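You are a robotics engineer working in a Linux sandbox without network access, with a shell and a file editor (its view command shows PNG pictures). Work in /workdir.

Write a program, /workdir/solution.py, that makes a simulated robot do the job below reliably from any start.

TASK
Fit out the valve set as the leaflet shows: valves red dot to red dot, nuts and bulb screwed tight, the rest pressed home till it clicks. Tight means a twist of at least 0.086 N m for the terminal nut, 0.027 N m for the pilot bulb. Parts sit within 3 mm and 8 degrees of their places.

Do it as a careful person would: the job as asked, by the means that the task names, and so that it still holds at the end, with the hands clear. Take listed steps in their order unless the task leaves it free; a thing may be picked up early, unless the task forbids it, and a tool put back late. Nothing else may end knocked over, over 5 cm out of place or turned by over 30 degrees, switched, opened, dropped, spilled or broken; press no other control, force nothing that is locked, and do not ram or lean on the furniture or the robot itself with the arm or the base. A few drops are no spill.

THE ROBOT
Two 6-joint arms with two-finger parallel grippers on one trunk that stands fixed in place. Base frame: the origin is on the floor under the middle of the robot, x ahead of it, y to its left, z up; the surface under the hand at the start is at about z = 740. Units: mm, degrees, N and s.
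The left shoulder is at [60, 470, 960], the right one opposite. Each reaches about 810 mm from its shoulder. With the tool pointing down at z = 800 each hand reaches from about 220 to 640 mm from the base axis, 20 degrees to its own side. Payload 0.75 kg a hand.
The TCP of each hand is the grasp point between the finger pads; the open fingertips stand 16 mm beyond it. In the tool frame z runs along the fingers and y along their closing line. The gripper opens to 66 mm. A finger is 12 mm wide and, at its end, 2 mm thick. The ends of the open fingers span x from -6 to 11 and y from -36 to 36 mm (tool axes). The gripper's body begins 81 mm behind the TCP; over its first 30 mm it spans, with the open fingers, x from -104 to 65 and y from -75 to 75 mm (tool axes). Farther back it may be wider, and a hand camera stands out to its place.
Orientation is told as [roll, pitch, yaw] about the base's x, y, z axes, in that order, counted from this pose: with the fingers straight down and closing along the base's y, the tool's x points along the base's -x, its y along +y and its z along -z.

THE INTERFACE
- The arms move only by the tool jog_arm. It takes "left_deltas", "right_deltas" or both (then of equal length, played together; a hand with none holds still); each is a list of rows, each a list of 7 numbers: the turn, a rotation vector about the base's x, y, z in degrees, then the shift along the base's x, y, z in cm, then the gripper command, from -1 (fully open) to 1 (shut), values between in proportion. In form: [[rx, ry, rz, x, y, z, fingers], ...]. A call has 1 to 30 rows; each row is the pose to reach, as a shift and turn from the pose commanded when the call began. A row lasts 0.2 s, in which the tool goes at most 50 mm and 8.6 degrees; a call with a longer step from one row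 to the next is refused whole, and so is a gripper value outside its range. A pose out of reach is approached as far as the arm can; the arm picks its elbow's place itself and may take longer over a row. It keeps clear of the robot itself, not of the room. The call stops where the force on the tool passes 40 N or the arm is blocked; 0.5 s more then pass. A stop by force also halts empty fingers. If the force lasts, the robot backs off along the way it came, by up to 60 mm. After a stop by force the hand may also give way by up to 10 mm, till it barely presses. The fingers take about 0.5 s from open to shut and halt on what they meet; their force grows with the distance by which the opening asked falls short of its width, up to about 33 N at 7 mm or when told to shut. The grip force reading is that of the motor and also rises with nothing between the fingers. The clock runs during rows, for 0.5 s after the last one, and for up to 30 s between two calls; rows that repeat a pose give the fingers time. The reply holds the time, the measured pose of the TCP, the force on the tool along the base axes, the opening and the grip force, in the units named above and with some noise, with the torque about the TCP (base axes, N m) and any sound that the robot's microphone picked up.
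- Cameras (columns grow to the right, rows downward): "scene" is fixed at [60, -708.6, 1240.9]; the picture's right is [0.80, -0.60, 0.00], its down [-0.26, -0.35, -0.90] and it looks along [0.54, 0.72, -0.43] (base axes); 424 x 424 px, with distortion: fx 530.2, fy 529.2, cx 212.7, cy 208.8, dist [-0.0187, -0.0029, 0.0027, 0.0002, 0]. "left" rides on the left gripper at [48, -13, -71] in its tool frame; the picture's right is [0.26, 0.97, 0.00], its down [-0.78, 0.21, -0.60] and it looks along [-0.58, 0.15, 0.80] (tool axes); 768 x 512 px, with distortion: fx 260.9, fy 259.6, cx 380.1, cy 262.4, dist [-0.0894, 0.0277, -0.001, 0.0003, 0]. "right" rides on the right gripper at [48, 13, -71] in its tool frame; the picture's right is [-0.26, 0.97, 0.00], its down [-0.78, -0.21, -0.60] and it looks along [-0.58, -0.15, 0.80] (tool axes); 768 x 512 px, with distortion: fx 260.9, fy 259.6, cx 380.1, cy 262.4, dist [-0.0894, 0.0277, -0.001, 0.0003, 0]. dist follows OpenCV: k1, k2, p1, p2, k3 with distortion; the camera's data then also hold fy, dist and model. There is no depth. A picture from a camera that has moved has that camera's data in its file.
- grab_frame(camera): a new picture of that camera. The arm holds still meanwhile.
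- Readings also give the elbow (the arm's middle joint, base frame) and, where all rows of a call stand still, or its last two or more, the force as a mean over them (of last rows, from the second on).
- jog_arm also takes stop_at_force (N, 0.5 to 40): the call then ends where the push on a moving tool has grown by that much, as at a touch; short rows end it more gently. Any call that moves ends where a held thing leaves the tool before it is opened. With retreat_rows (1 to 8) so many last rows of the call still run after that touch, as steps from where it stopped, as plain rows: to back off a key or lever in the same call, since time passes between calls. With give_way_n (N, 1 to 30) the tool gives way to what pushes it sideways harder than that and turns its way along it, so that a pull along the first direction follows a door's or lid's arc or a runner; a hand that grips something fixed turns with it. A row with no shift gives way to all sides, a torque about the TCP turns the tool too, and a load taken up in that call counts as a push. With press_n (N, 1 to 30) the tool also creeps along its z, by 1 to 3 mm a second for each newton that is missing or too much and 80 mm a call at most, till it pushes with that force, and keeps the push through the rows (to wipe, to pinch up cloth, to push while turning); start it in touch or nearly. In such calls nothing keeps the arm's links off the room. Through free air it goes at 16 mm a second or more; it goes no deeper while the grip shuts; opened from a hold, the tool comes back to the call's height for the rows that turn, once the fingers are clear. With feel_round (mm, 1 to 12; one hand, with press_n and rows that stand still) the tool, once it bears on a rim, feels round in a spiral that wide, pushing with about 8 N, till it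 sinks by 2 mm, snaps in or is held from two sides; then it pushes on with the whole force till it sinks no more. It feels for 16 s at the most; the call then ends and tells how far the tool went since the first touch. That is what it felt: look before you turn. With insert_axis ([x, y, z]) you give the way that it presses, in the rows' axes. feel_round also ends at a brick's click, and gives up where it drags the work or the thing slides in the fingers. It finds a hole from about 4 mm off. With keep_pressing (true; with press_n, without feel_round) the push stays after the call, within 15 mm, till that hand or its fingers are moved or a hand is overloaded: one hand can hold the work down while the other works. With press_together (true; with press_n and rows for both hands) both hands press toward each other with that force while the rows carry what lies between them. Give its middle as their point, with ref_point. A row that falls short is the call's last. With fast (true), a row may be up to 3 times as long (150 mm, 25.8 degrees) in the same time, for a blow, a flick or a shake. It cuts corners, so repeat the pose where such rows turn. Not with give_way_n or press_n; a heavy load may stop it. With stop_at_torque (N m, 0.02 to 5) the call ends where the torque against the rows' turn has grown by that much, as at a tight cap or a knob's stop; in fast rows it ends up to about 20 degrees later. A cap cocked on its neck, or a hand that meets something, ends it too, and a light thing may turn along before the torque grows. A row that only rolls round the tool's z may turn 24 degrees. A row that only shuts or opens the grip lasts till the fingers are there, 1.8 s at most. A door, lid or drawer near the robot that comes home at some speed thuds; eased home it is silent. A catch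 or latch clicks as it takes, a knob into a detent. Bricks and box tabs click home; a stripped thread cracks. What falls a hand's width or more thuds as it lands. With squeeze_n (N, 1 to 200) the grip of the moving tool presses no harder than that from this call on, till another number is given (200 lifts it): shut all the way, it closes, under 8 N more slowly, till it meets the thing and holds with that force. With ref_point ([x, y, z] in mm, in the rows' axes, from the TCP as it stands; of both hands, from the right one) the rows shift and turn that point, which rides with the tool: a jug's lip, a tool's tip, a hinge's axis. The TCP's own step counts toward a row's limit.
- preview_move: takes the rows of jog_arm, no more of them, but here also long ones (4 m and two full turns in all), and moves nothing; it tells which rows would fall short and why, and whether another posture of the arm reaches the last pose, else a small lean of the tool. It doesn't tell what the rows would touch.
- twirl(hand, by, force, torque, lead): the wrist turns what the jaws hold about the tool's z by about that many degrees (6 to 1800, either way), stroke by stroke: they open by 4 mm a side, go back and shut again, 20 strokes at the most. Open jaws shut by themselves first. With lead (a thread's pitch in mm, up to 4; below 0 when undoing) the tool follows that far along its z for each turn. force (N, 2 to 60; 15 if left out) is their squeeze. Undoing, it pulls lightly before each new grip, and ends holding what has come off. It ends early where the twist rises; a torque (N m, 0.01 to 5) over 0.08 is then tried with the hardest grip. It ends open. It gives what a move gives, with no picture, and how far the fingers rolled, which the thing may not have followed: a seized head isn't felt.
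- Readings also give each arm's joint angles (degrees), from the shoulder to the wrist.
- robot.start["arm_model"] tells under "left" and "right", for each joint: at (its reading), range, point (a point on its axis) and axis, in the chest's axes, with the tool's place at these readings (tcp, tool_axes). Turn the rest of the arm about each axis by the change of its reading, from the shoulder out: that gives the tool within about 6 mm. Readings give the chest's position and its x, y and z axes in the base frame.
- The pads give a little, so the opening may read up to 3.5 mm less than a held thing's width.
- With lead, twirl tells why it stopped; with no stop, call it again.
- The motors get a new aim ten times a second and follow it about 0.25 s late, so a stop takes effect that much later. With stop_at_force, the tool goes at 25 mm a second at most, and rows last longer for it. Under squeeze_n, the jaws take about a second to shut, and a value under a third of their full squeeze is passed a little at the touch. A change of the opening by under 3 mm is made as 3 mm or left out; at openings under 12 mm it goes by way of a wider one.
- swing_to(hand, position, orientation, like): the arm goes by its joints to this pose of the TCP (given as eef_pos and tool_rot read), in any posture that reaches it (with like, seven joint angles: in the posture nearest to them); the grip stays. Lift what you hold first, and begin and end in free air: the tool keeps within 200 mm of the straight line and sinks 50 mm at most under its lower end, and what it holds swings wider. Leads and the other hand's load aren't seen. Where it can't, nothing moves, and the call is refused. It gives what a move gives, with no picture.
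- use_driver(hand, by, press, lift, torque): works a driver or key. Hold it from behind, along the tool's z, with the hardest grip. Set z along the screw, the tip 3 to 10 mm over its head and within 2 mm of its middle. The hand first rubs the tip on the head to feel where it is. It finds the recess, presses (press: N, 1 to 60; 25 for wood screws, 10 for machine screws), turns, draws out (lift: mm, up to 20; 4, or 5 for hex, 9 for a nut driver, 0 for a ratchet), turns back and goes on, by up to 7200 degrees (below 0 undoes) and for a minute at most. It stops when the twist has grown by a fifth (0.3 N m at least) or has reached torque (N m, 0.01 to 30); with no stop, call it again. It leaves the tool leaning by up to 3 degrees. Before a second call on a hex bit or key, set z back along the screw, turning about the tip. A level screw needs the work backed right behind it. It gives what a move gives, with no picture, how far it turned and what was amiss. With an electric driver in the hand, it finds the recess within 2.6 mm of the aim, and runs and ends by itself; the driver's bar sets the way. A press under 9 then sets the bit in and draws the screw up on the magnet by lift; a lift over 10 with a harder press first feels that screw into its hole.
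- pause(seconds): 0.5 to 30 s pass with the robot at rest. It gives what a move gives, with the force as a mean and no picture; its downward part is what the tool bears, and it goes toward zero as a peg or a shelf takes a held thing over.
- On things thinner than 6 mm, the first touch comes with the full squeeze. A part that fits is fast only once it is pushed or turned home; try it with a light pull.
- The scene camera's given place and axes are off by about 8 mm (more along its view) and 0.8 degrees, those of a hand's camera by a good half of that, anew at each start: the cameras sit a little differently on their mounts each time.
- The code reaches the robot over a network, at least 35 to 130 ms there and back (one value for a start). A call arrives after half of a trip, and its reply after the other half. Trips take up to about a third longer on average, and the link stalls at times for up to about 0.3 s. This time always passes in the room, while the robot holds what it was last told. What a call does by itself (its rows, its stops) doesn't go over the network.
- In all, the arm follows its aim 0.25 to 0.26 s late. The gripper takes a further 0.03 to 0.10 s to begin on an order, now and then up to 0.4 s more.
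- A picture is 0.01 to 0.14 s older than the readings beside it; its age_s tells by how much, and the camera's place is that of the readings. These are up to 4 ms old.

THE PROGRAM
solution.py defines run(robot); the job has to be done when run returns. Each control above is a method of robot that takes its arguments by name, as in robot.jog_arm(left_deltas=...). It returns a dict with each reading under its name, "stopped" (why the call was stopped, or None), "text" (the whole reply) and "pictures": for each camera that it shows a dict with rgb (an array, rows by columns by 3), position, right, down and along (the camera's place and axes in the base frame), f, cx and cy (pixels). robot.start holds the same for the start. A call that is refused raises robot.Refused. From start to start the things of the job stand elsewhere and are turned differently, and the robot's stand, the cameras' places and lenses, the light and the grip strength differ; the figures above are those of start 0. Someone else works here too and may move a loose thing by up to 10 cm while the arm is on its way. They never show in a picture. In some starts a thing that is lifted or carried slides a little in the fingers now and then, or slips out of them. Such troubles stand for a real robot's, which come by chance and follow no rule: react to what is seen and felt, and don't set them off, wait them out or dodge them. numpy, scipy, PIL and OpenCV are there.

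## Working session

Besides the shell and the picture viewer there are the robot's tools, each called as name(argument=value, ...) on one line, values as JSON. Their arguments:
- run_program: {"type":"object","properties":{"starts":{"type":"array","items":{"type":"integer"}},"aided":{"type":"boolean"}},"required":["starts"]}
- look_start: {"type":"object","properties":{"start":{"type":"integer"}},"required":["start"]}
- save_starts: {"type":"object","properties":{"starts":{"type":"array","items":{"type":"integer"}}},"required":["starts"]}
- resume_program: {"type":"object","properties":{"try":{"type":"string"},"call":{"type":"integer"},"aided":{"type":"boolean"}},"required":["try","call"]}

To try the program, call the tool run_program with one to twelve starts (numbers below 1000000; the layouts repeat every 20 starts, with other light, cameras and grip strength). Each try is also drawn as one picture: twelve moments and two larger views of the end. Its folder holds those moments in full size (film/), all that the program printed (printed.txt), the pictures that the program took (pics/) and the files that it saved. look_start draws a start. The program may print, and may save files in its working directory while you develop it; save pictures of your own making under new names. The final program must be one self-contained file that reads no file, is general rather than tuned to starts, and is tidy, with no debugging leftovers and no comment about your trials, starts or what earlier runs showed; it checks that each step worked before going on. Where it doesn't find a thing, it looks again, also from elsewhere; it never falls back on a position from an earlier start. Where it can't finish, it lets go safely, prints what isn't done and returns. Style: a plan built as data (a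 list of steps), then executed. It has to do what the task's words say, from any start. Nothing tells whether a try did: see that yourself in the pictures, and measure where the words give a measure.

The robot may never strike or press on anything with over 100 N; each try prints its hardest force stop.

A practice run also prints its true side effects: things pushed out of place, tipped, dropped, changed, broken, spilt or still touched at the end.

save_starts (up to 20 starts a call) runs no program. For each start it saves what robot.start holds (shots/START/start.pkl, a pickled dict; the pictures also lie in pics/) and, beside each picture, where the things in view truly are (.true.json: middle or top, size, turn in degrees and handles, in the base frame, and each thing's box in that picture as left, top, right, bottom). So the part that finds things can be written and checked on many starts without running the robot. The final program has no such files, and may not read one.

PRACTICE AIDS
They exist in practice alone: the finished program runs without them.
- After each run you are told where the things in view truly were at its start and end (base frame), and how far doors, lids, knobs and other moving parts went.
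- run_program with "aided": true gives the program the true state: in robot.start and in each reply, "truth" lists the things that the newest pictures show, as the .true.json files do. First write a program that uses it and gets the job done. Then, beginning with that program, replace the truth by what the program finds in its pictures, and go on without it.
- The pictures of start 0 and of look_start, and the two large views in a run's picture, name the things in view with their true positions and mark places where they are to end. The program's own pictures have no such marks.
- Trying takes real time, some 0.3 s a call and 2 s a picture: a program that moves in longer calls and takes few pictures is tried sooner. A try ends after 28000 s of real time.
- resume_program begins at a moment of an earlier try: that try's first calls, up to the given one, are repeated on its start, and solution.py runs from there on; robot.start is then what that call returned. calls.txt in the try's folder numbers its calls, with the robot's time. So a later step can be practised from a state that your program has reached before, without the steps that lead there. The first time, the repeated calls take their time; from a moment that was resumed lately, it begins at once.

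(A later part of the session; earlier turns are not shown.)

```bash
cd /workdir; cat src/00_head.py src/10_shape.py src/20_picture.py
```

```text
import functools
import itertools
from dataclasses import dataclass, field, replace

import cv2
import numpy as np
from scipy.spatial import ConvexHull
from scipy.spatial.transform import Rotation

cv2.setNumThreads(1)

# ----------------------------------------------------------------------------------------
# Poses: 4 x 4 matrices in mm. A twist is (shift in mm, rotation vector in degrees).
# ----------------------------------------------------------------------------------------
RAD = np.pi / 180
UP = np.array([0.0, 0.0, 1.0])
TABLE = 740.0


def turn(vector):
    return cv2.Rodrigues(np.asarray(vector, float) * RAD)[0]


def turn_of(matrix):
    return Rotation.from_matrix(matrix).as_rotvec(degrees=True)


def rx(angle):
    return turn((angle, 0, 0))


def ry(angle):
    return turn((0, angle, 0))


def rz(angle):
    return turn((0, 0, angle))


def pose(place=(0, 0, 0), axes=None):
    result = np.eye(4)
    result[:3, 3] = place
    if axes is not None:
        result[:3, :3] = axes
    return result


def inverse(a):
    return pose(-a[:3, :3].T @ a[:3, 3], a[:3, :3].T)


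def carry(a, points):
    return np.asarray(points) @ a[:3, :3].T + a[:3, 3]


def twisted(a, twist):
    """The pose a, moved by a twist in its own axes."""
    return a @ pose(twist[:3], turn(twist[3:]))


def twist_between(a, b):
    step = inverse(a) @ b
    return np.r_[step[:3, 3], turn_of(step[:3, :3])]


def skew(v):
    return np.array([[0, -v[2], v[1]], [v[2], 0, -v[0]], [-v[1], v[0], 0]])


def adjoint(a):
    """Takes a twist in the frame a to the same motion told in a's parent frame."""
    axes = a[:3, :3]
    return np.block([[axes, skew(a[:3, 3]) @ axes * RAD], [np.zeros((3, 3)), axes]])


def shifted(a, shift):
    return pose(shift) @ a


def norm(v):
    return float(np.linalg.norm(v))


def unit(v):
    return v / np.maximum(np.linalg.norm(v, axis=-1, keepdims=True), 1e-9)


def wrap(angle, period=360.0):
    return (angle + period / 2) % period - period / 2


def heading(v):
    return np.arctan2(v[1], v[0]) / RAD


def angle_between(a, b):
    return np.arccos(np.clip(unit(a) @ unit(b), -1, 1)) / RAD


# ----------------------------------------------------------------------------------------
# Solid models: convex blocks and cones, with points along the edges that a camera can see
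# ----------------------------------------------------------------------------------------
FACES = 14


class Shape:
    def __init__(self):
        self.blocks, self.cones, self.edges, self.flanks, self.solids = [], [], [], [], []

    def _solid(self, middle, radius, colour):
        self.solids.append(np.r_[middle, radius, colour])
        return len(self.solids) - 1

    def _edge(self, points, tangents, owner, normals=0.0):
        """An edge that is given the normals of its two faces shows only where it is the outline."""
        count = len(points)
        self.edges.append(np.c_[points, np.broadcast_to(tangents, (count, 3)), np.full(count, owner),
                                np.arange(count), np.broadcast_to(normals, (count, 6))])

    def line(self, a, b, owner, gap=2.0, trim=0.0):
        a, b = np.asarray(a, float), np.asarray(b, float)
        length = norm(b - a)
        count = max(1, int((length - 2 * trim) / gap + 0.37))
        along = trim + (np.arange(count) + 0.5) / count * (length - 2 * trim)
        self._edge(a + np.outer(along, unit(b - a)), (b - a) / length * gap, owner)

    def hull(self, corners, colour):
        corners = np.asarray(corners, float)
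        planes = ConvexHull(corners).equations
        planes = planes[np.sort(np.unique(planes.round(4) + 0.0, axis=0, return_index=True)[1])][:FACES]
        middle = (corners.min(0) + corners.max(0)) / 2
        owner = self._solid(middle, np.linalg.norm(corners - middle, axis=1).max(), colour)
        self.blocks.append((owner, np.r_[planes, np.repeat(planes[:1], FACES - len(planes), 0)]))
        return owner

    def box(self, x, y, z, colour, rounded=0.0, gap=2.0, frame=None, foot=True):
        """A box between the given limits; its upright edges may be rounded."""
        frame = np.eye(4) if frame is None else frame
        ring = [(x[0], y[0]), (x[1], y[0]), (x[1], y[1]), (x[0], y[1])]
        owner = self.hull(carry(frame, [(*c, h) for c in ring for h in z]), colour)
        for a, b in zip(ring, ring[1:] + ring[:1]):
            for h in (z if foot else z[1:]):
                self.line(*carry(frame, [(*a, h), (*b, h)]), owner, gap, rounded + 0.3)
            if not rounded and z[1] - z[0] > 2.5:
                self.line(*carry(frame, [(*a, z[0]), (*a, z[1])]), owner, gap, 0.3)
        return self

    def lathe(self, frame, profile, colour, rims=None, gap=1.6, outline=True):
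        """A body turned about the frame's z from (radius, height) pairs; rims lists its sharp edges."""
        frame = pose((*frame, 0)) if len(frame) == 2 else frame
        axis, owners = frame[:3, 2], []
        for (r0, z0), (r1, z1) in zip(profile, profile[1:]):
            if z1 - z0 > 1e-6:
                foot = frame[:3, 3] + axis * z0
                owner = self._solid(foot + axis * (z1 - z0) / 2, np.hypot(max(r0, r1), (z1 - z0) / 2), colour)
                self.cones.append(np.r_[owner, foot, axis, z1 - z0, r0, r1])
                length = np.hypot(z1 - z0, r1 - r0)
                count = int(length / gap + 0.37) if outline and z1 - z0 > 0.9 else 0
                self.flanks += [(len(self.cones) - 1, (k + 0.5) / count, side, gap / length, k)
                                for k in range(count) for side in (-1, 1)]
            owners.append(len(self.solids) - 1 if z1 - z0 > 1e-6 else None)
        slopes = np.diff([(0, profile[0][1]), *profile, (0, profile[-1][1])], axis=0)
        for k, (radius, height) in enumerate(profile):
            owner = next(o for o in (owners[k - 1] if k else None, *owners[k:k + 1]) if o is not None)
            count = max(8, int(2 * np.pi * radius / gap + 0.37))
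            a = (np.arange(count) + 0.5) * 2 * np.pi / count
            points = np.c_[radius * np.cos(a), radius * np.sin(a), np.full(count, height)]
            tangents = np.c_[-np.sin(a), np.cos(a), 0 * a] * 2 * np.pi * radius / count
            normals = np.hstack([np.c_[dz * np.cos(a), dz * np.sin(a), 0 * a - dr] @ frame[:3, :3].T
                                 for dr, dz in slopes[k:k + 2]])
            if rims is None or k in rims:
                self._edge(carry(frame, points), tangents @ frame[:3, :3].T, owner)
            elif outline:
                self._edge(carry(frame, points), tangents @ frame[:3, :3].T, owner, normals)
        return self

    def disc(self, frame, radius, height, colour):
        return self.lathe(frame, [(radius, height - 0.3), (radius, height + 0.05)], colour, [1], outline=False)

    def done(self):
        self.solids = np.array(self.solids)
        self.block_ids = np.array([b[0] for b in self.blocks], int)
        self.blocks = np.array([b[1] for b in self.blocks]).reshape(-1, FACES, 4)
        self.cones = np.array(self.cones).reshape(-1, 10)
        self.edges = np.concatenate(self.edges + [np.zeros((0, 14))])
        self.flanks = np.array(self.flanks).reshape(-1, 5)
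        return self

    @staticmethod
    def joined(placed, edges=True):
        """One shape out of (shape, pose) pairs; starts tells where each one's solids begin."""
        whole, solids, cones = Shape(), 0, 0
        whole.block_ids, whole.starts = [], []
        for shape, at in placed:
            axes = at[:3, :3].T
            normals = shape.blocks[..., :3] @ axes
            whole.solids.append(np.c_[carry(at, shape.solids[:, :3]), shape.solids[:, 3:]])
            whole.blocks.append(np.concatenate([normals, (shape.blocks[..., 3] - normals @ at[:3, 3])[..., None]], 2))
            whole.block_ids.append(shape.block_ids + solids)
            whole.cones.append(np.c_[shape.cones[:, 0] + solids, carry(at, shape.cones[:, 1:4]),
                                     shape.cones[:, 4:7] @ axes, shape.cones[:, 7:]])
            rows = shape.edges if edges else shape.edges[:0]
            whole.edges.append(np.c_[carry(at, rows[:, :3]), rows[:, 3:6] @ axes, rows[:, 6] + solids, rows[:, 7],
                                     rows[:, 8:11] @ axes, rows[:, 11:] @ axes])
            whole.flanks.append(shape.flanks + [cones, 0, 0, 0, 0])
            whole.starts.append(solids)
            solids, cones = solids + len(shape.solids), cones + len(shape.cones)
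        for name in ('solids', 'blocks', 'block_ids', 'cones', 'edges', 'flanks'):
            setattr(whole, name, np.concatenate(getattr(whole, name)))
        return whole

    def distance(self, points, limit=25.0):
        """About how far the nearest of the points lies outside the shape, up to limit."""
        middle, radius = self.solids[:, :3], self.solids[:, 3] + limit
        near = ((middle + radius[:, None] > points.min(0)) & (middle - radius[:, None] < points.max(0))).all(1)
        result = limit
        planes = self.blocks[near[self.block_ids]]
        if len(planes):
            result = min(result, (planes[..., :3] @ points.T + planes[..., 3:]).max(1).min())
        cones = self.cones[near[self.cones[:, 0].astype(int)]]
        if len(cones):
            foot, axis, (height, r0, r1) = cones[:, 1:4], cones[:, 4:7], cones[:, 7:].T
            rise = points @ axis.T - (foot * axis).sum(1)
            square = (points ** 2).sum(1)[:, None] - 2 * points @ foot.T + (foot ** 2).sum(1) - rise ** 2
            out = np.sqrt(np.maximum(square, 0)) - r0 - (r1 - r0) * np.clip(rise / height, 0, 1)
            over = np.maximum(-rise, rise - height)
            result = min(result, np.where((out > 0) & (over > 0), np.hypot(out, over), np.maximum(out, over)).min())
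        return float(result)

    def contour(self, eye):
        """Rows of (point, tangent, solid, count along the edge): sharp edges and outlines seen from eye."""
        cone, (_, part, side, step, count) = self.cones[self.flanks[:, 0].astype(int)], self.flanks.T
        foot, axis, height, r0, r1 = cone[:, 1:4], cone[:, 4:7], cone[:, 7], cone[:, 8], cone[:, 9]
        rise = ((eye - foot) * axis).sum(1)
        across = eye - foot - rise[:, None] * axis
        cos = (r0 + (r1 - r0) / height * rise) / np.maximum(np.linalg.norm(across, axis=1), 1e-6)
        out = unit(across)
        out = out * cos[:, None] + np.cross(axis, out) * (side * np.sqrt(np.clip(1 - cos ** 2, 0, 1)))[:, None]
        slope = axis * height[:, None] + out * (r1 - r0)[:, None]
        tangent = slope * (step * (abs(cos) < 1))[:, None]
        edges, toward = self.edges[:, :8].copy(), eye - self.edges[:, :3]
        edges[(self.edges[:, 8:11] * toward).sum(1) * (self.edges[:, 11:] * toward).sum(1) > 0, 3:6] = 0
        return np.r_[edges, np.c_[foot + out * r0[:, None] + slope * part[:, None], tangent, cone[:, 0], count]]


class Sight:
    """Shapes placed in a camera's frame, for casting rays from the camera."""

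    def __init__(self, placed):
        whole = Shape.joined(placed, edges=False)
        self.first = whole.starts + [len(whole.solids)]
        self.solids, self.cones = whole.solids.astype('f4'), whole.cones[:, 1:]
        self.blocks = (whole.blocks * [1, 1, 1, -1]).astype('f4')
        self.rows = np.zeros(len(self.solids), int)
        self.rows[whole.block_ids] = np.arange(len(self.blocks))
        self.rows[whole.cones[:, 0].astype(int)] = -1 - np.arange(len(self.cones))

    def _hit_blocks(self, rays, planes):
        rate = np.einsum('nkj,nj->nk', planes[..., :3], rays)
        reach = planes[..., 3] / np.where(abs(rate) < 1e-7, 1e-7, rate)
        entry = np.where(rate <= -1e-7, reach, -1e6)
        face = entry.argmax(1)
        pick = np.arange(len(rays))
        near, far = entry[pick, face], np.where(rate > -1e-7, reach, 1e6).min(1)
        return np.where((near < far) & (near > 0), near, np.inf), planes[pick, face, :3]

    def _hit_cones(self, rays, cones):
        foot, axis, height, r0, r1 = cones[:, :3], cones[:, 3:6], cones[:, 6], cones[:, 7], cones[:, 8]
        rate, base, k = (rays * axis).sum(1), (foot * axis).sum(1), (r1 - r0) / height
        rate = np.where(abs(rate) < 1e-7, 1e-7, rate)
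        a = 1 - (1 + k * k) * rate ** 2
        a = np.where(abs(a) < 1e-9, 1e-9, a)
        b = -(rays * foot).sum(1) + rate * base - (r0 - k * base) * k * rate
        c = (foot * foot).sum(1) - base ** 2 - (r0 - k * base) ** 2
        square = b * b - a * c
        root = np.sqrt(np.maximum(square, 0))
        t = np.array([(-b - root) / a, (-b + root) / a, base / rate, (base + height) / rate])
        z = t[:2] * rate - base
        good = np.r_[(square > 0) & (z >= 0) & (z <= height), a * t[2:] ** 2 + 2 * b * t[2:] + c <= 0]
        t = np.where(good & (t > 0), t, np.inf)
        face, near = t.argmin(0), t.min(0)
        out = rays * np.minimum(near, 1e4)[:, None] - foot
        out = unit(unit(out - (out * axis).sum(1)[:, None] * axis) - k[:, None] * axis)
        return near, np.where((face < 2)[:, None], out, axis * (2 * face - 5)[:, None])

    def cast(self, rays):
        """For each unit ray: the distance to the first solid, its number (or -1) and its normal there."""
        rays = rays.astype('f4')
        middle, radius = self.solids[:, :3], self.solids[:, 3]
        clear = (middle ** 2).sum(1) - radius ** 2
        ray, solid = np.nonzero(rays @ middle.T > np.where(clear > 0, np.sqrt(abs(clear)), -1e6).astype('f4'))
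        row = self.rows[solid]
        block = row >= 0
        reach, normal = np.empty(len(ray)), np.empty((len(ray), 3))
        reach[block], normal[block] = self._hit_blocks(rays[ray[block]], self.blocks[row[block]])
        reach[~block], normal[~block] = self._hit_cones(rays[ray[~block]], self.cones[-1 - row[~block]])
        order = np.nonzero(np.isfinite(reach))[0]
        order = order[np.argsort(-reach[order])]
        distance, which, facing = np.full(len(rays), np.inf), np.full(len(rays), -1), np.zeros((len(rays), 3))
        distance[ray[order]], which[ray[order]], facing[ray[order]] = reach[order], solid[order], normal[order]
        return distance, which, facing

    def colours(self, which, facing, up):
        """The colours to be expected, lit from above; a bench of middle tone lies behind all."""
        lit = self.solids[which, 4:7] * (0.62 + 0.38 * np.clip(facing @ up, -0.4, 1))[:, None]
        return np.where((which >= 0)[:, None], lit, BENCH[:3])


# ----------------------------------------------------------------------------------------
# Pictures, and fitting a shape's pose to the edges in a picture
# ----------------------------------------------------------------------------------------
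class Picture:
    def __init__(self, data):
        self.rgb = np.ascontiguousarray(data['rgb'])
        self.image = cv2.GaussianBlur(self.rgb.astype('f4'), (0, 0), 0.6)
        self.focus = np.array([data['f'], data.get('fy', data['f'])], float)
        self.centre = np.array([data['cx'], data['cy']], float)
        self.lens = np.array(data.get('dist', np.zeros(5)), float)
        self.size = np.array(self.rgb.shape[1::-1])
        u, _, v = np.linalg.svd(np.array([data['right'], data['down'], data['along']], float).T)
        self.told = pose(data['position'], u @ v)
        self._maps = None

    def project(self, points):
        depth = np.maximum(points[..., 2], 1e-3)
        x, y = np.clip(points[..., 0] / depth, -9, 9), np.clip(points[..., 1] / depth, -9, 9)
        k1, k2, p1, p2, k3 = self.lens
        r = x * x + y * y
        near = np.minimum(r, 5)
        scale = 1 + near * (k1 + near * (k2 + near * k3))
        bent = np.stack([x * scale + 2 * p1 * x * y + p2 * (r + 2 * x * x),
                         y * scale + 2 * p2 * x * y + p1 * (r + 2 * y * y)], -1)
        return bent * self.focus + self.centre

    def rays(self, pixels):
        matrix = np.array([[self.focus[0], 0, self.centre[0]], [0, self.focus[1], self.centre[1]], [0, 0, 1]])
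        flat = cv2.undistortPointsIter(np.array(pixels, float).reshape(-1, 1, 2), matrix, self.lens,
                                       None, None, (cv2.TERM_CRITERIA_COUNT, 12, 0))[:, 0]
        return unit(np.c_[flat, np.ones(len(flat))])

    def shows(self, pixels, margin=4):
        return ((pixels > margin) & (pixels < self.size - 1 - margin)).all(-1)

    def sample(self, pixels):
        pixels = pixels.astype('f4')
        return cv2.remap(self.image, pixels[..., 0], pixels[..., 1], cv2.INTER_LINEAR,
                         borderMode=cv2.BORDER_REPLICATE)

    def edge_maps(self):
        """At half size, for 8 directions: how clear an edge across that direction is, spread out a little."""
        if self._maps is None:
            small = cv2.resize(self.image, None, fx=0.5, fy=0.5, interpolation=cv2.INTER_AREA)
            small = np.log(small + 25)
            gx, gy = (cv2.Sobel(small, cv2.CV_32F, *d, scale=0.25) for d in ((1, 0), (0, 1)))
            xx, yy, xy = (cv2.transform(g, np.ones((1, 3), 'f4')) for g in (gx * gx, gy * gy, gx * gy))
            power = xx + yy + 1e-9
            strength = power / (power + 0.05)
            maps = []
            for a in np.arange(8) * np.pi / 8:
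                c, s = float(np.cos(a)), float(np.sin(a))
                fitting = np.square(np.square((xx * (c * c) + yy * (s * s) + xy * (2 * c * s)) / power))
                clear = cv2.GaussianBlur(cv2.dilate(strength * fitting, np.ones((2, 2), 'u1')), (0, 0), 0.9)
                maps.append(clear - cv2.blur(clear, (15, 15)) * 0.8)
            self._maps = np.array(maps)
        return self._maps


class Outline:
    """The edge points of a shape that the camera should see, with the colours expected on both sides."""

    def __init__(self, picture, shape, at, others, up, spacing=4.0, margin=4):
        self.picture, self.at = picture, at
        rows = shape.contour(inverse(at)[:3, 3])
        points, tangents = carry(at, rows[:, :3]), rows[:, 3:6] @ at[:3, :3].T
        pixels = picture.project(points)
        along = (picture.project(points + 0.05 * tangents) - pixels) * 20
        step = np.linalg.norm(along, axis=1)
        steep = np.linalg.norm(np.cross(unit(tangents), unit(points)), axis=1) > 0.2
        stride = np.clip(np.round(spacing / np.maximum(step, 1e-3)), 1, 9)
        index = np.nonzero((points[:, 2] > 10) & picture.shows(pixels, margin) & steep
                           & (rows[:, 7] % stride == stride // 2))[0]
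        points, tangents, count = points[index], tangents[index], len(index)
        distance = np.linalg.norm(points, axis=1)
        aside = unit(np.cross(points, tangents)) * (1.3 * distance / picture.focus[0])[:, None]
        sight = Sight([(shape, at)] + others)
        reach, which, facing = sight.cast(unit(np.r_[points - aside, points + aside]))
        colours = sight.colours(which, facing, up).reshape(2, count, 3)
        steady = np.where(which >= 0, sight.solids[which, 7], BENCH[3]).reshape(2, count).min(0)
        reach, which, facing = reach.reshape(2, count), which.reshape(2, count), facing.reshape(2, count, 3)
        own = (which >= 0) & (which < sight.first[1])
        slack = 1.0 + 0.03 * distance
        touching = own & (abs(reach - distance) < np.where(which == rows[index, 6], 3 * slack, slack))
        covered = ~own & (reach < distance - slack)
        crease = (facing[0] * facing[1]).sum(1) < 0.85
        jump = abs(np.minimum(reach[0], 1e4) - np.minimum(reach[1], 1e4)) > 3 * slack
        differ = abs(colours[0] - colours[1]).max(1) > 12
        keep = touching.any(0) & ~covered.any(0) & (crease | jump | differ)
        self.index = index[keep]
        self.points, self.pixels, self.owner = rows[self.index, :3], pixels[self.index], rows[self.index, 6]
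        normal = unit(along[self.index][:, ::-1] * [-1, 1])
        toward = picture.project(points[keep] + aside[keep]) - self.pixels
        self.normal = normal * np.sign((normal * toward).sum(1))[:, None]
        self.colours = colours[:, keep]
        change = (self.colours[1] - self.colours[0]) / (self.colours.mean((0, 2))[:, None] + 25)
        self.change = unit(change)
        contrast = np.linalg.norm(change, axis=1)
        self.sure = np.clip((contrast - 0.25) / 0.35, 0, 1) * steady[keep]
        self.weight = np.clip(0.35 + contrast, 0, 1)
        self.count = len(self.index)

    def motion(self):
        """How each point's pixel moves with a twist of the shape: count x 2 x 6."""
        points = carry(self.at, self.points)
        moves = [np.broadcast_to(axis, points.shape) for axis in self.at[:3, :3].T]
        moves += [np.cross(axis, points - self.at[:3, 3]) * RAD for axis in self.at[:3, :3].T]
        moved = self.picture.project(points + 0.01 * np.array(moves))
        return ((moved - self.pixels) * 100).transpose(1, 2, 0)

    def edges(self, span):
        """Along each normal, within span pixels: the places of the edges found and their clearness."""
        offsets = np.arange(-span - 2, span + 3)
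        line = self.pixels[:, None] + offsets[None, :, None] * self.normal[:, None]
        side = (self.normal[:, ::-1] * [-1, 1])[:, None]
        profile = (self.picture.sample(line + 0.8 * side) + self.picture.sample(line - 0.8 * side)) / 2
        change = profile[:, 2:] - profile[:, :-2]
        size = np.linalg.norm(change, axis=2)
        agreeing = np.maximum(np.einsum('nkj,nj->nk', change, self.change), 0)
        value = self.sure[:, None] * agreeing + (1 - self.sure[:, None]) * size
        before, here, after = value[:, :-2], value[:, 1:-1], value[:, 2:]
        peak = (here > before) & (here >= after)
        place = offsets[2:-2] + 0.5 * (before - after) / np.minimum(before - 2 * here + after, -1e-6) * peak
        relative = here / (profile[:, 2:-2].mean(2) + 25)
        return place, peak * relative ** 2 / (relative ** 2 + 0.16 ** 2) * np.minimum(1, 0.7 + 0.6 * relative)


@dataclass
class Fit:
    at: np.ndarray
    information: np.ndarray
    support: float
    count: int
    score: float
    outline: Outline = None
    found: np.ndarray = None
    trust: np.ndarray = None

    def noise(self):
        return np.linalg.inv(self.information + 1e-4 * np.eye(6)) + np.diag([0.08] * 3 + [0.04] * 3) ** 2


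def search(picture, shape, at, spread, others, up, tries=500, keep=3, seed=0):
    """Coarse search round a pose; the columns of spread are twists of one standard deviation."""
    outline = Outline(picture, shape, at, others, up, spacing=6.0)
    if outline.count < 12:
        return [at]
    random = np.random.default_rng(seed)
    use = np.sort(random.permutation(outline.count)[:260])
    maps = picture.edge_maps()
    motion = (outline.motion()[use] @ spread / 2).astype('f4')
    start = (outline.pixels[use] / 2 + 0.75).astype('f4')
    plane = np.round(np.arctan2(*outline.normal[use].T[::-1]) / np.pi * 8).astype(int) % 8
    weight = (outline.weight[use] / outline.weight[use].sum()).astype('f4')
    height, width = maps.shape[1:]

    def merit(steps):
        steps = steps.astype('f4')
        x = np.clip(start[:, 0] + steps @ motion[:, 0].T, 0, width - 1).astype(int)
        y = np.clip(start[:, 1] + steps @ motion[:, 1].T, 0, height - 1).astype(int)
        return maps.ravel()[(plane * height + y) * width + x] @ weight - 0.004 * (steps ** 2).sum(1)

    rates, basis = np.linalg.eigh(np.einsum('nij,nik->jk', motion, motion) / len(use))
    rates = np.sqrt(np.maximum(rates, 1e-9))
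    steps = random.normal(size=(2 * tries, len(rates))) * np.where(np.arange(len(rates)) >= len(rates) - 2, 1.3, 0.6)
    steps = np.r_[steps @ basis.T, np.zeros((1, len(rates)))]
    values = merit(steps)
    for pixels, parents in ((1.8, 24), (1.3, 16), (0.9, 12), (0.6, 8)):
        best, order = [], np.argsort(-values)[:tries // 2]
        spots = steps[order] @ basis * rates
        free = np.ones(len(order), bool)
        while free.any() and len(best) < parents:
            k = free.argmax()
            best.append(order[k])
            free &= np.linalg.norm(spots - spots[k], axis=1) > 1.6
        brood = random.normal(size=(len(best), tries // 2 // len(best), len(rates))) * np.minimum(pixels / rates, 0.7)
        brood[:, 0] = 0
        steps = steps[best][:, None] + brood @ basis.T
        values = merit(steps.reshape(-1, len(rates)))
        winners = values.reshape(len(best), -1).argmax(1)
        steps, values = steps[np.arange(len(best)), winners], values.reshape(len(best), -1).max(1)
    order = np.argsort(-values)[:keep]
    return [twisted(at, spread @ steps[k]) for k in order if values[k] > 0.8 * values.max() or k == order[0]]


def refine(picture, shape, at, prior, spread, others, up, rounds=((6, 2.5), (3, 1.0))):
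    """Pulls a pose onto the edges; it is held toward prior by spread, and moves only within spread."""
    fit = Fit(at, np.zeros((6, 6)), 0.0, 0, 0.0)
    for span, width in rounds:
        outline = Outline(picture, shape, at, others, up)
        if outline.count < 8:
            return Fit(at, np.zeros((6, 6)), 0.0, outline.count, 0.0)
        place, clear = outline.edges(span)
        full = np.einsum('ni,nij->nj', outline.normal, outline.motion())
        slope = full @ spread
        before = np.linalg.lstsq(spread, twist_between(prior, at), rcond=None)[0]
        step, rows = np.zeros(spread.shape[1]), np.arange(outline.count)
        share = min(1.0, (40 / outline.count) ** 0.6)
        for sigma in np.geomspace(width, 0.8, 6):
            likely = clear * np.exp(-0.5 * ((place - (slope @ step)[:, None]) / sigma) ** 2)
            best = likely.argmax(1)
            found, value = place[rows, best], likely[rows, best]
            trust = outline.weight * value * value / (likely.sum(1) + 0.08)
            weight = trust * share / (0.5 * sigma) ** 2
            step = np.linalg.solve((slope.T * weight) @ slope + np.eye(len(step)), (slope.T * weight) @ found - before)
        at = twisted(at, spread @ step)
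        support = float(value @ outline.weight / outline.weight.sum())
        score = float((value - 0.2) @ outline.weight) * share - 0.25 * float((before + step) @ (before + step))
        fit = Fit(at, (full.T * weight) @ full, support, outline.count, score, outline, found, trust)
    return fit


def locate(picture, shape, prior, spread, others, up, tries=500, seed=0):
    starts = search(picture, shape, prior, spread, others, up, tries, seed=seed)
    fits = [refine(picture, shape, at, prior, spread, others, up, ((6, 2.5),)) for at in starts]
    return refine(picture, shape, max(fits, key=lambda f: f.score).at, prior, spread, others, up, ((3, 1.2),))
```

```bash
cd /workdir; cat src/30_models.py src/40_arm.py
```

```text
# ----------------------------------------------------------------------------------------
# The things of the job. Each one's frame lies in the middle of its underside, z up.
# A colour is red, green, blue and how far it can be relied on.
# ----------------------------------------------------------------------------------------
BENCH, BEECH, WALNUT = (155, 120, 92, 0.5), (198, 148, 98, 1), (75, 40, 28, 0.6)
MAROON, BLACK, CHARCOAL, HOLE = (78, 46, 43, 0.6), (38, 37, 39, 0.8), (28, 27, 30, 1), (12, 12, 12, 1)
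NICKEL, BRASS, COPPER, MIRROR = (185, 180, 175, 0.8), (200, 150, 55, 0.7), (175, 80, 42, 0.8), (130, 110, 90, 0)
CHINA, IVORY, OPAL, BAKELITE = (205, 195, 185, 1), (205, 190, 165, 1), (220, 208, 200, 1), (50, 42, 38, 0.8)
RED, ORANGE, BLUE = (215, 60, 55, 1), (215, 100, 50, 1), (70, 90, 170, 0.8)
GREEN, YELLOW, CRIMSON = (50, 115, 65, 1), (185, 155, 55, 1), (150, 45, 45, 1)

PANEL = 52.3
VALVE_PINS = ((-8, 0), (8, 0), (0, 11), (0, -7))


def around(middle, half):
    return middle - half, middle + half


def case_shape():
    shape, sockets = Shape(), PANEL + 13
    shape.box((-154, 154), (-99, 99), (0, 12), WALNUT, gap=12, rounded=3)
    shape.hull(list(itertools.product((-147, 147), (-92, 92), (12, PANEL - 3))), WALNUT)
    shape.box((-145.1, 145.1), (-90.4, 90.4), (PANEL - 3, PANEL), MAROON, gap=6, rounded=3, foot=False)
    for place in itertools.product((-140, 140), (-84.4, 84.4)):
        shape.disc(place, 2.6, PANEL + 0.5, NICKEL)
    for x in (-108, -36, 36, 108):
        shape.box(around(x, 19.1), (37.8, 79.9), (PANEL, sockets), BLACK, rounded=3, gap=3)
        for dx, dy in VALVE_PINS:
            shape.disc((x + dx, 60.3 + dy), 4.03, sockets, NICKEL)
        shape.disc((x, 42.5), 2.9, sockets, RED)
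    for x in (-120, -74, -28, 78):
        shape.box(around(x, 8.15), around(2, 17.15), (PANEL, sockets), BLACK, rounded=2, gap=3)
        for y in around(2, 9):
            shape.disc((x, y), 4.03, sockets, NICKEL)
    for x in around(26, 16.5):
        shape.box(around(x, 3), around(2, 6.56), (PANEL, PANEL + 3.7), BRASS)
        for y in around(2, 7.93):
            shape.box(around(x, 3), around(y, 1.37), (PANEL, PANEL + 10), BRASS)
    shape.lathe((124, 2), [(11.1, PANEL), (11.1, PANEL + 2.6)], CHINA)
    shape.lathe((124, 2), [(8.45, PANEL + 2.6), (8.45, PANEL + 12.7)], BRASS)
    for place, top in (((-115, -58), 21.5), ((-57, -58), 21.5), ((-4, -60), 13.75), ((34, -60), 13.75)):
        shape.lathe(place, [(8.05, PANEL), (8.05, PANEL + 1.9)], NICKEL, [1])
        shape.lathe(place, [(2.9, PANEL + 1.9), (2.9, PANEL + top - 2), (2.06, PANEL + top)], BRASS, [0, 2])
    for place in ((80, -60), (126, -60)):
        shape.lathe(place, [(8, PANEL), (8, PANEL + 11.6)], BRASS)
        shape.lathe(place, [(2.48, PANEL + 11.6), (2.48, PANEL + 21.8), (1.6, PANEL + 22.8)], BRASS, [2])
    return shape.done()


def board_shape():
    shape = Shape().box((-59.7, 59.9), (-121.9, 126.8), (0, 8), BEECH, gap=4)
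    shape.lathe((34, -19), [(11.05, 8), (11.05, 17.4)], BEECH, [1])
    for side in (-1, 1):
        shape.box(around(32.1 + side * 7.5, 4.45), around(31, 23), (8, 21.3), BEECH, gap=4)
        shape.box(around(-25.9, 20), around(30.9 + side * 7.75, 1.95), (8, 10.6), BEECH, gap=4, foot=False)
        for y in around(-19, 9):
            shape.box(around(-26 + side * 14, 4.75), around(y, 2.9), (8, 15.6), BEECH, gap=4, foot=False)
    return shape.done()


def rack_shape():
    shape = Shape().box((-63.1, 57.1), (-125.1, 125.1), (0, 8), BEECH, gap=6)
    for x in ((-63.1, -38.9), (-27.2, 14), (35.7, 57.1)):
        shape.box(x, (-125.1, 125.1), (8, 18.8), BEECH, gap=4, foot=False)
    return shape.done()


def resistor_shape():
    shape, frame = Shape(), pose((0, 0, 6), ry(90))
    shape.lathe(frame, [(6.08, -13.9), (6.08, 13.9)], ORANGE, [])
    for ends in ((-21.1, -13.9), (13.9, 21.1)):
        shape.lathe(frame, [(5.95, z) for z in ends], NICKEL)
    return shape.done()


def bulb_shape():
    dome = [(8 * np.cos(a * RAD), 25.5 + 6 * np.sin(a * RAD)) for a in (0, 22, 45, 68, 85)]
    shape = Shape().lathe((0, 0), [(3.9, 0), (5.1, 1.3), (5.1, 12.5)], BRASS, [])
    return shape.lathe((0, 0), [(4.9, 12.5), (8, 16.1)] + dome, OPAL, []).done()


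def strap_shape():
    shape, across = Shape(), (-6.05, 6.05)
    shape.box((-10.2, 10.2), across, (7.7, 9.1), COPPER, foot=False)
    for side in (-1, 1):
        shape.lathe((23 * side, 0), [(8.05, 0.8), (8.05, 1.6)], COPPER, [1], outline=False)
        shape.disc((23 * side, 0), 2.78, 1.6, (90, 65, 45, 0.3))
        shape.box(around(15.2 * side, 5), across, (0.8, 1.6), COPPER, foot=False)
        slope = ((10.2, 1.6), (8.7, 0.8), (10.2, 9.1), (8.7, 7.7))
        riser = shape.hull([(side * x, y, z) for x, z in slope for y in across], COPPER)
        for y in across:
            shape.line((10.2 * side, y, 1.6), (10.2 * side, y, 9.1), riser)
    return shape.done()


def nut_shape():
    return Shape().lathe((0, 0), [(9.35, 0), (9.35, 11.25)], BRASS).disc((0, 0), 2.68, 11.25, HOLE).done()


def knob_shape():
    return Shape().lathe((0, 0), [(10.4, 0), (10.4, 13.85), (8.05, 17.2)], IVORY).done()


def wheel_shape():
    profile = [(24.25, 0), (24.25, 0.5), (14, 4.5), (14.1, 4.5), (14.15, 16.1), (12.45, 19.5)]
    return Shape().lathe((0, 0), profile, BLACK, [1, 5]).done()


def condenser_shape():
    shape = Shape().box((-8, 8), (-17, 17), (12.8, 44.9), IVORY, rounded=2)
    shape.box((-8.1, 8.1), (-17.1, 17.1), (33.3, 36.45), BLACK, rounded=2)
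    for y in (-9, 9):
        shape.lathe((0, y), [(2, 0), (2, 12.8)], NICKEL, [0])
    return shape.done()


def coil_shape(colour):
    shape, frame = Shape(), pose((0, 0, 52), ry(90))
    shape.lathe(frame, [(25, -6.9), (25, 6.9)], colour)
    shape.lathe(frame, [(13.2, -7), (13.2, 7)], BAKELITE, outline=False)
    shape.box((-7, 7), (-15.6, 15.6), (12.2, 29.1), BAKELITE)
    for y in (-9, 9):
        shape.lathe((0, y), [(2, 0), (2, 12.2)], NICKEL, [0])
    return shape.done()


def valve_shape(colour):
    shape = Shape().lathe((0, 0), [(14.5, 12), (14.5, 36.5)], MIRROR)
    shape.lathe((0, 0), [(14.4, 36.5), (14.85, 43.6), (18.85, 56.15), (20.05, 69.2), (15.35, 79.4), (10.8, 83.4)],
                colour, [])
    shape.lathe((0, 0), [(2, 83.4), (1, 87)], colour, [], outline=False)
    shape.disc(pose((0, -10.47, 83.5), rx(23.5)), 2.77, 0.3, RED).disc(pose((0, -14.5, 23.1), rx(90)), 2.74, 0.1, RED)
    for place in VALVE_PINS:
        shape.lathe(place, [(1.8, 0), (1.8, 12)], NICKEL, [0])
    return shape.done()


def finger_corners(side, width):
    """In the tool's frame: the corners of a finger's inner face, and those of its back."""
    inner = [(x, side * (width / 2 + 0.1 * (16.2 - z)), z)
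             for x, z in ((7.93, 16.45), (-1.98, 16.55), (-29.44, -59), (18.64, -59), (18.64, -38))]
    back = [(x, side * (width / 2 + y), z)
            for x, y, z in ((7.93, 1.8, 16.45), (-1.98, 1.8, 16.55), (-29.44, 25, -59), (19.72, 25, -59),
                            (19.72, 28.7, -44))]
    return np.array(inner), np.array(back)


def jaws_shape(width):
    shape = Shape()
    for side in (-1, 1):
        inner, back = finger_corners(side, width)
        finger = shape.hull(np.r_[inner, back], CHARCOAL)
        for a, b, part, gap, trim in ((inner[1], inner[2], 0.85, 1, 1.5), (back[0], back[4], 0.85, 1, 1.5),
                                      (inner[0], inner[1], 1, 1, 1), (inner[0], inner[4], 0.8, 2, 1)):
            shape.line(a, a + part * (b - a), finger, gap, trim)
        shape.lathe(pose((16.26, side * width / 2, -49.04), rx(-90 * side)), [(10.49, 7.5), (10.49, 26.19)],
                    CHARCOAL, [1], gap=0.7, outline=False)
        shape.hull([(x, side * (width / 2 + y), z) for x in (-17, 21) for y in (8, 26) for z in (-59, -75)], CHARCOAL)
    return shape.done()
# ----------------------------------------------------------------------------------------
# The arms, as their readings tell them
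# ----------------------------------------------------------------------------------------
DOWN = np.diag([-1.0, 1.0, -1.0])
UPPER_ARM, FOREARM, HAND = np.array([59.55, 0, 300]), 300.0, 199.75
CAMERA = np.array([48.1, -12.7, -70.8])                      # on the left gripper, in the tool's frame
JOINT_RANGE = np.array([[-165, -100, 10, -165, -100, -160], [165, 69.5, 172, 165, 120, 162]])
STIFFNESS = np.array([75, 260, 260, 75, 80, 11]) * RAD       # N m for a degree between aim and joint


class Trouble(Exception):
    """A step did not go as it should."""


class BadGrip(Trouble):
    """The part cannot be fitted the way it is held."""


def rolled_near(q, near, limit):
    """A straight wrist lets the forearm's roll stand in for the hand's: keeps it within limit of that in near."""
    excess = q[3] - np.clip(q[3], near[3] - limit, near[3] + limit)
    return q + np.array([0, 0, 0, -excess, 0, excess]) * (abs(q[4]) < 8)


class Arm:
    def __init__(self, robot, side, sounds):
        self.robot, self.side, self.sounds = robot, side, sounds
        self.sign = 1 if side == 'left' else -1
        self.shoulder = np.array([60.0, 470.0 * self.sign, 960.0])
        self.senses = np.array([-1, 1, 1, -1, 1, -1]) if side == 'left' else np.ones(6)
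        self.read(robot.start)
        seen = inverse(self.told) @ Picture(robot.start['pictures'][side]).told
        self.mount = self.told_mount = pose(CAMERA * [1, self.sign, 1], seen[:3, :3])
        self.aim, self.offsets = self.joints, []
        self.fingers, self.held = 1 - self.width / 33, None

    def chain(self, q):
        """The tool's pose at these joint angles, with each joint's axis and a point on it."""
        upper = rz(q[0]) @ ry(q[1])
        fore = upper @ ry(q[2])
        rolled = fore @ rz(q[3])
        axes = rolled @ ry(q[4]) @ rz(q[5])
        elbow = self.shoulder + upper @ UPPER_ARM
        wrist = elbow + fore[:, 2] * FOREARM
        return (pose(wrist + axes[:, 2] * HAND, axes),
                np.array([UP, upper[:, 1], upper[:, 1], fore[:, 2], rolled[:, 1], axes[:, 2]]),
                np.array([self.shoulder, self.shoulder, elbow, wrist, wrist, wrist]))

    def forward(self, q):
        return self.chain(q)[0]

    def jacobian(self, q, point):
        """The shift of a point on the tool and the tool's turn (base axes) for a degree of each joint."""
        _, axes, pivots = self.chain(q)
        return np.c_[np.cross(axes, point - pivots) * RAD, axes].T

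    def stretch(self, tool):
        return norm(tool[:3, 3] - HAND * tool[:3, 2] - self.shoulder)

    def solve(self, tool, near):
        """The joint angles for a pose, elbow up, with the wrist posture that is nearer to near."""
        wrist = tool[:3, 3] - HAND * tool[:3, 2] - self.shoulder
        upper, length = norm(UPPER_ARM), norm(wrist)
        crank = np.arctan2(UPPER_ARM[0], UPPER_ARM[2]) / RAD
        lift, bend = np.arccos(np.clip([(upper ** 2 + length ** 2 - FOREARM ** 2) / (2 * upper * length),
                                        (length ** 2 - upper ** 2 - FOREARM ** 2) / (2 * upper * FOREARM)], -1, 1)) / RAD
        q = np.array([heading(wrist), angle_between(wrist, UP) - lift - crank, bend + crank, 0, 0, 0])
        rest = (rz(q[0]) @ ry(q[1] + q[2])).T @ tool[:3, :3]
        q[3:] = heading(rest[:, 2]), angle_between(rest[:, 2], UP), heading((-rest[2, 0], rest[2, 1]))
        both = wrap(np.array([q, q * [1, 1, 1, 1, -1, 1] + [0, 0, 0, 180, 0, 180]]))
        return both[abs(both - near).sum(1).argmin()]

    def read(self, reply):
        get = lambda name: np.array(reply[f'{self.side}_{name}'], float)
        self.joints = get('joint angles')[[0, 1, 3, 4, 5, 6]] * self.senses
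        self.width, self.force = float(get('grip_width')), get('ft_force')
        self.torque = get('wrist_torque')
        self.settle_reading(pose(get('eef_pos'),
                                 Rotation.from_euler('xyz', get('tool_rot'), degrees=True).as_matrix() @ DOWN))

    def settle_reading(self, told):
        """Brings the rounded joint angles into line with the told pose."""
        own = self.forward(self.joints)
        slope = self.jacobian(self.joints, own[:3, 3])
        miss = np.r_[told[:3, 3] - own[:3, 3], turn_of(told[:3, :3] @ own[:3, :3].T)]
        self.joints = self.joints + np.linalg.solve(slope.T @ slope + 0.5 * np.eye(6), slope.T @ miss)
        self.told = self.forward(self.joints)

    def listen(self, reply):
        self.sounds += [line for line in reply.get('text', '').lower().splitlines() if line.startswith('heard')]
        return reply

    def take_picture(self):
        """A picture tells the arm's pose more finely than a reply does, but with a steady offset."""
        picture = Picture(self.listen(self.robot.grab_frame(camera=self.side))['pictures'][self.side])
        tool = picture.told @ inverse(self.told_mount)
        self.offsets.append((self.told - tool)[:3, 3])
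        self.settle_reading(shifted(tool, np.median(self.offsets, axis=0)))
        return picture

    def order(self, control, aim, **arguments):
        """Gives an order that ends at aim and takes in the reply; returns why the arm stopped, if it did."""
        try:
            reply = self.listen(control(**arguments))
        except self.robot.Refused as refusal:
            raise Trouble(f'the {self.side} arm refused a move: {refusal}') from refusal
        self.read(reply)
        self.aim = self.joints - self.lag(self.joints, 0) if reply['stopped'] else rolled_near(aim, self.joints, 4)
        if self.held and self.width < 0.55 * self.held.kind.width:
            part, self.held = self.held, None
            raise Trouble(f'the {part.name} has left the fingers')
        return reply['stopped']

    def send(self, aims, **options):
        """Plays one row for each set of joint aims; returns why the arm stopped, if it did."""
        for first in range(0, len(aims), 30):
            start, rows = self.forward(self.aim), []
            for aim in aims[first:first + 30]:
                tool = self.forward(aim)
                rows.append([*turn_of(tool[:3, :3] @ start[:3, :3].T).tolist(),
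                             *((tool - start)[:3, 3] / 10).tolist(), float(self.fingers)])
            stopped = self.order(self.robot.jog_arm, aim, **{self.side + '_deltas': rows}, **options)
            if stopped:
                return stopped

    def swing(self, q):
        """Goes by the joints, which also makes the aim known exactly; where that is refused, goes by rows."""
        aim = q - self.lag(q, np.sign(q - self.joints) * (abs(q - self.joints) > 2))
        tool = self.forward(aim)
        angles = Rotation.from_matrix(tool[:3, :3] @ DOWN).as_euler('xyz', degrees=True)
        try:
            return self.order(self.robot.swing_to, aim, hand=self.side, position=tool[:3, 3].tolist(),
                              orientation=angles.tolist(), like=np.insert(aim * self.senses, 2, 0).tolist())
        except Trouble as trouble:
            if not trouble.__cause__:
                raise
        return self.trace(np.linspace(self.joints, q, 2 + int(abs(q - self.joints).max() / 4))[1:])

    def lag(self, q, way):
        """Where the joints come to rest, counted from their aim, after moving that way (-1, 0 or 1)."""
        tool = self.forward(q)
        lever = norm((carry(tool, (0, 0, -100)) - self.shoulder)[:2]) / 500
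        sag = np.array([0, 1.22 * lever, 0.57, 0, 0.03, 0])
        return sag - way * np.array([0.27, 0.32 + 0.45 * lever, 0.33, 0.08, 0.08, 0.22])

    def trace(self, path, push=0.0, rest=2):
        """Moves the joints themselves along a path, aiming beyond it by what they will trail; may push down."""
        ends = [self.lag(self.joints, way) for way in (1, -1)]
        way = np.clip((ends[1] + ends[0] - 2 * (self.joints - self.aim)) / (ends[1] - ends[0]), -1, 1)
        before, aims = self.joints, []
        for q in path:
            share = np.clip((q - before) / 0.15, -1, 1)
            way = way + abs(share) * (np.sign(share) - way)
            before = np.where(abs(share) == 1, q, before)
            aims.append(q - self.lag(q, way) + self.yielding(q, (0, 0, 0), -push * UP))
        return self.send(self.spaced(aims) + aims[-1:] * rest)

    def spaced(self, aims):
        """The same way in steps that are short enough for a row."""
        result, ahead = [self.aim], list(aims)[::-1]
        while ahead:
            step = twist_between(self.forward(result[-1]), self.forward(ahead[-1]))
            if norm(step[:3]) < 42 and norm(step[3:]) < 7.8:
                result.append(ahead.pop())
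            else:
                ahead.append((result[-1] + ahead[-1]) / 2)
        return result[1:]

    def yielding(self, q, point, force):
        """How far beyond q the joints are to aim for that point of the tool to exert this force."""
        return force @ self.jacobian(q, carry(self.forward(q), point))[:3] / RAD / 1000 / STIFFNESS

    def bear_down(self, q, point, force):
        aim = q - self.lag(q, np.array([0, 1, 0, 0, 0, 0])) + self.yielding(q, point, force)
        return self.send(self.spaced([(self.aim + aim) / 2, aim, aim]))

    def relax(self):
        """Aims the joints at where they are, so that the hand stays put when it lets go."""
        aim = self.joints - self.lag(self.joints, 0)
        return self.send(self.spaced([(self.aim + aim) / 2, aim]))

    def twist_about(self, point):
        """The torque on the tool about the upright through a point, in N m."""
        return self.torque[2] + np.cross(self.told[:3, 3] - point, self.force)[2] / 1000

    def open(self, width, **options):
        self.fingers = float(np.clip(1 - width / 33, -1, 1))
        return self.send([self.aim], **options)
```

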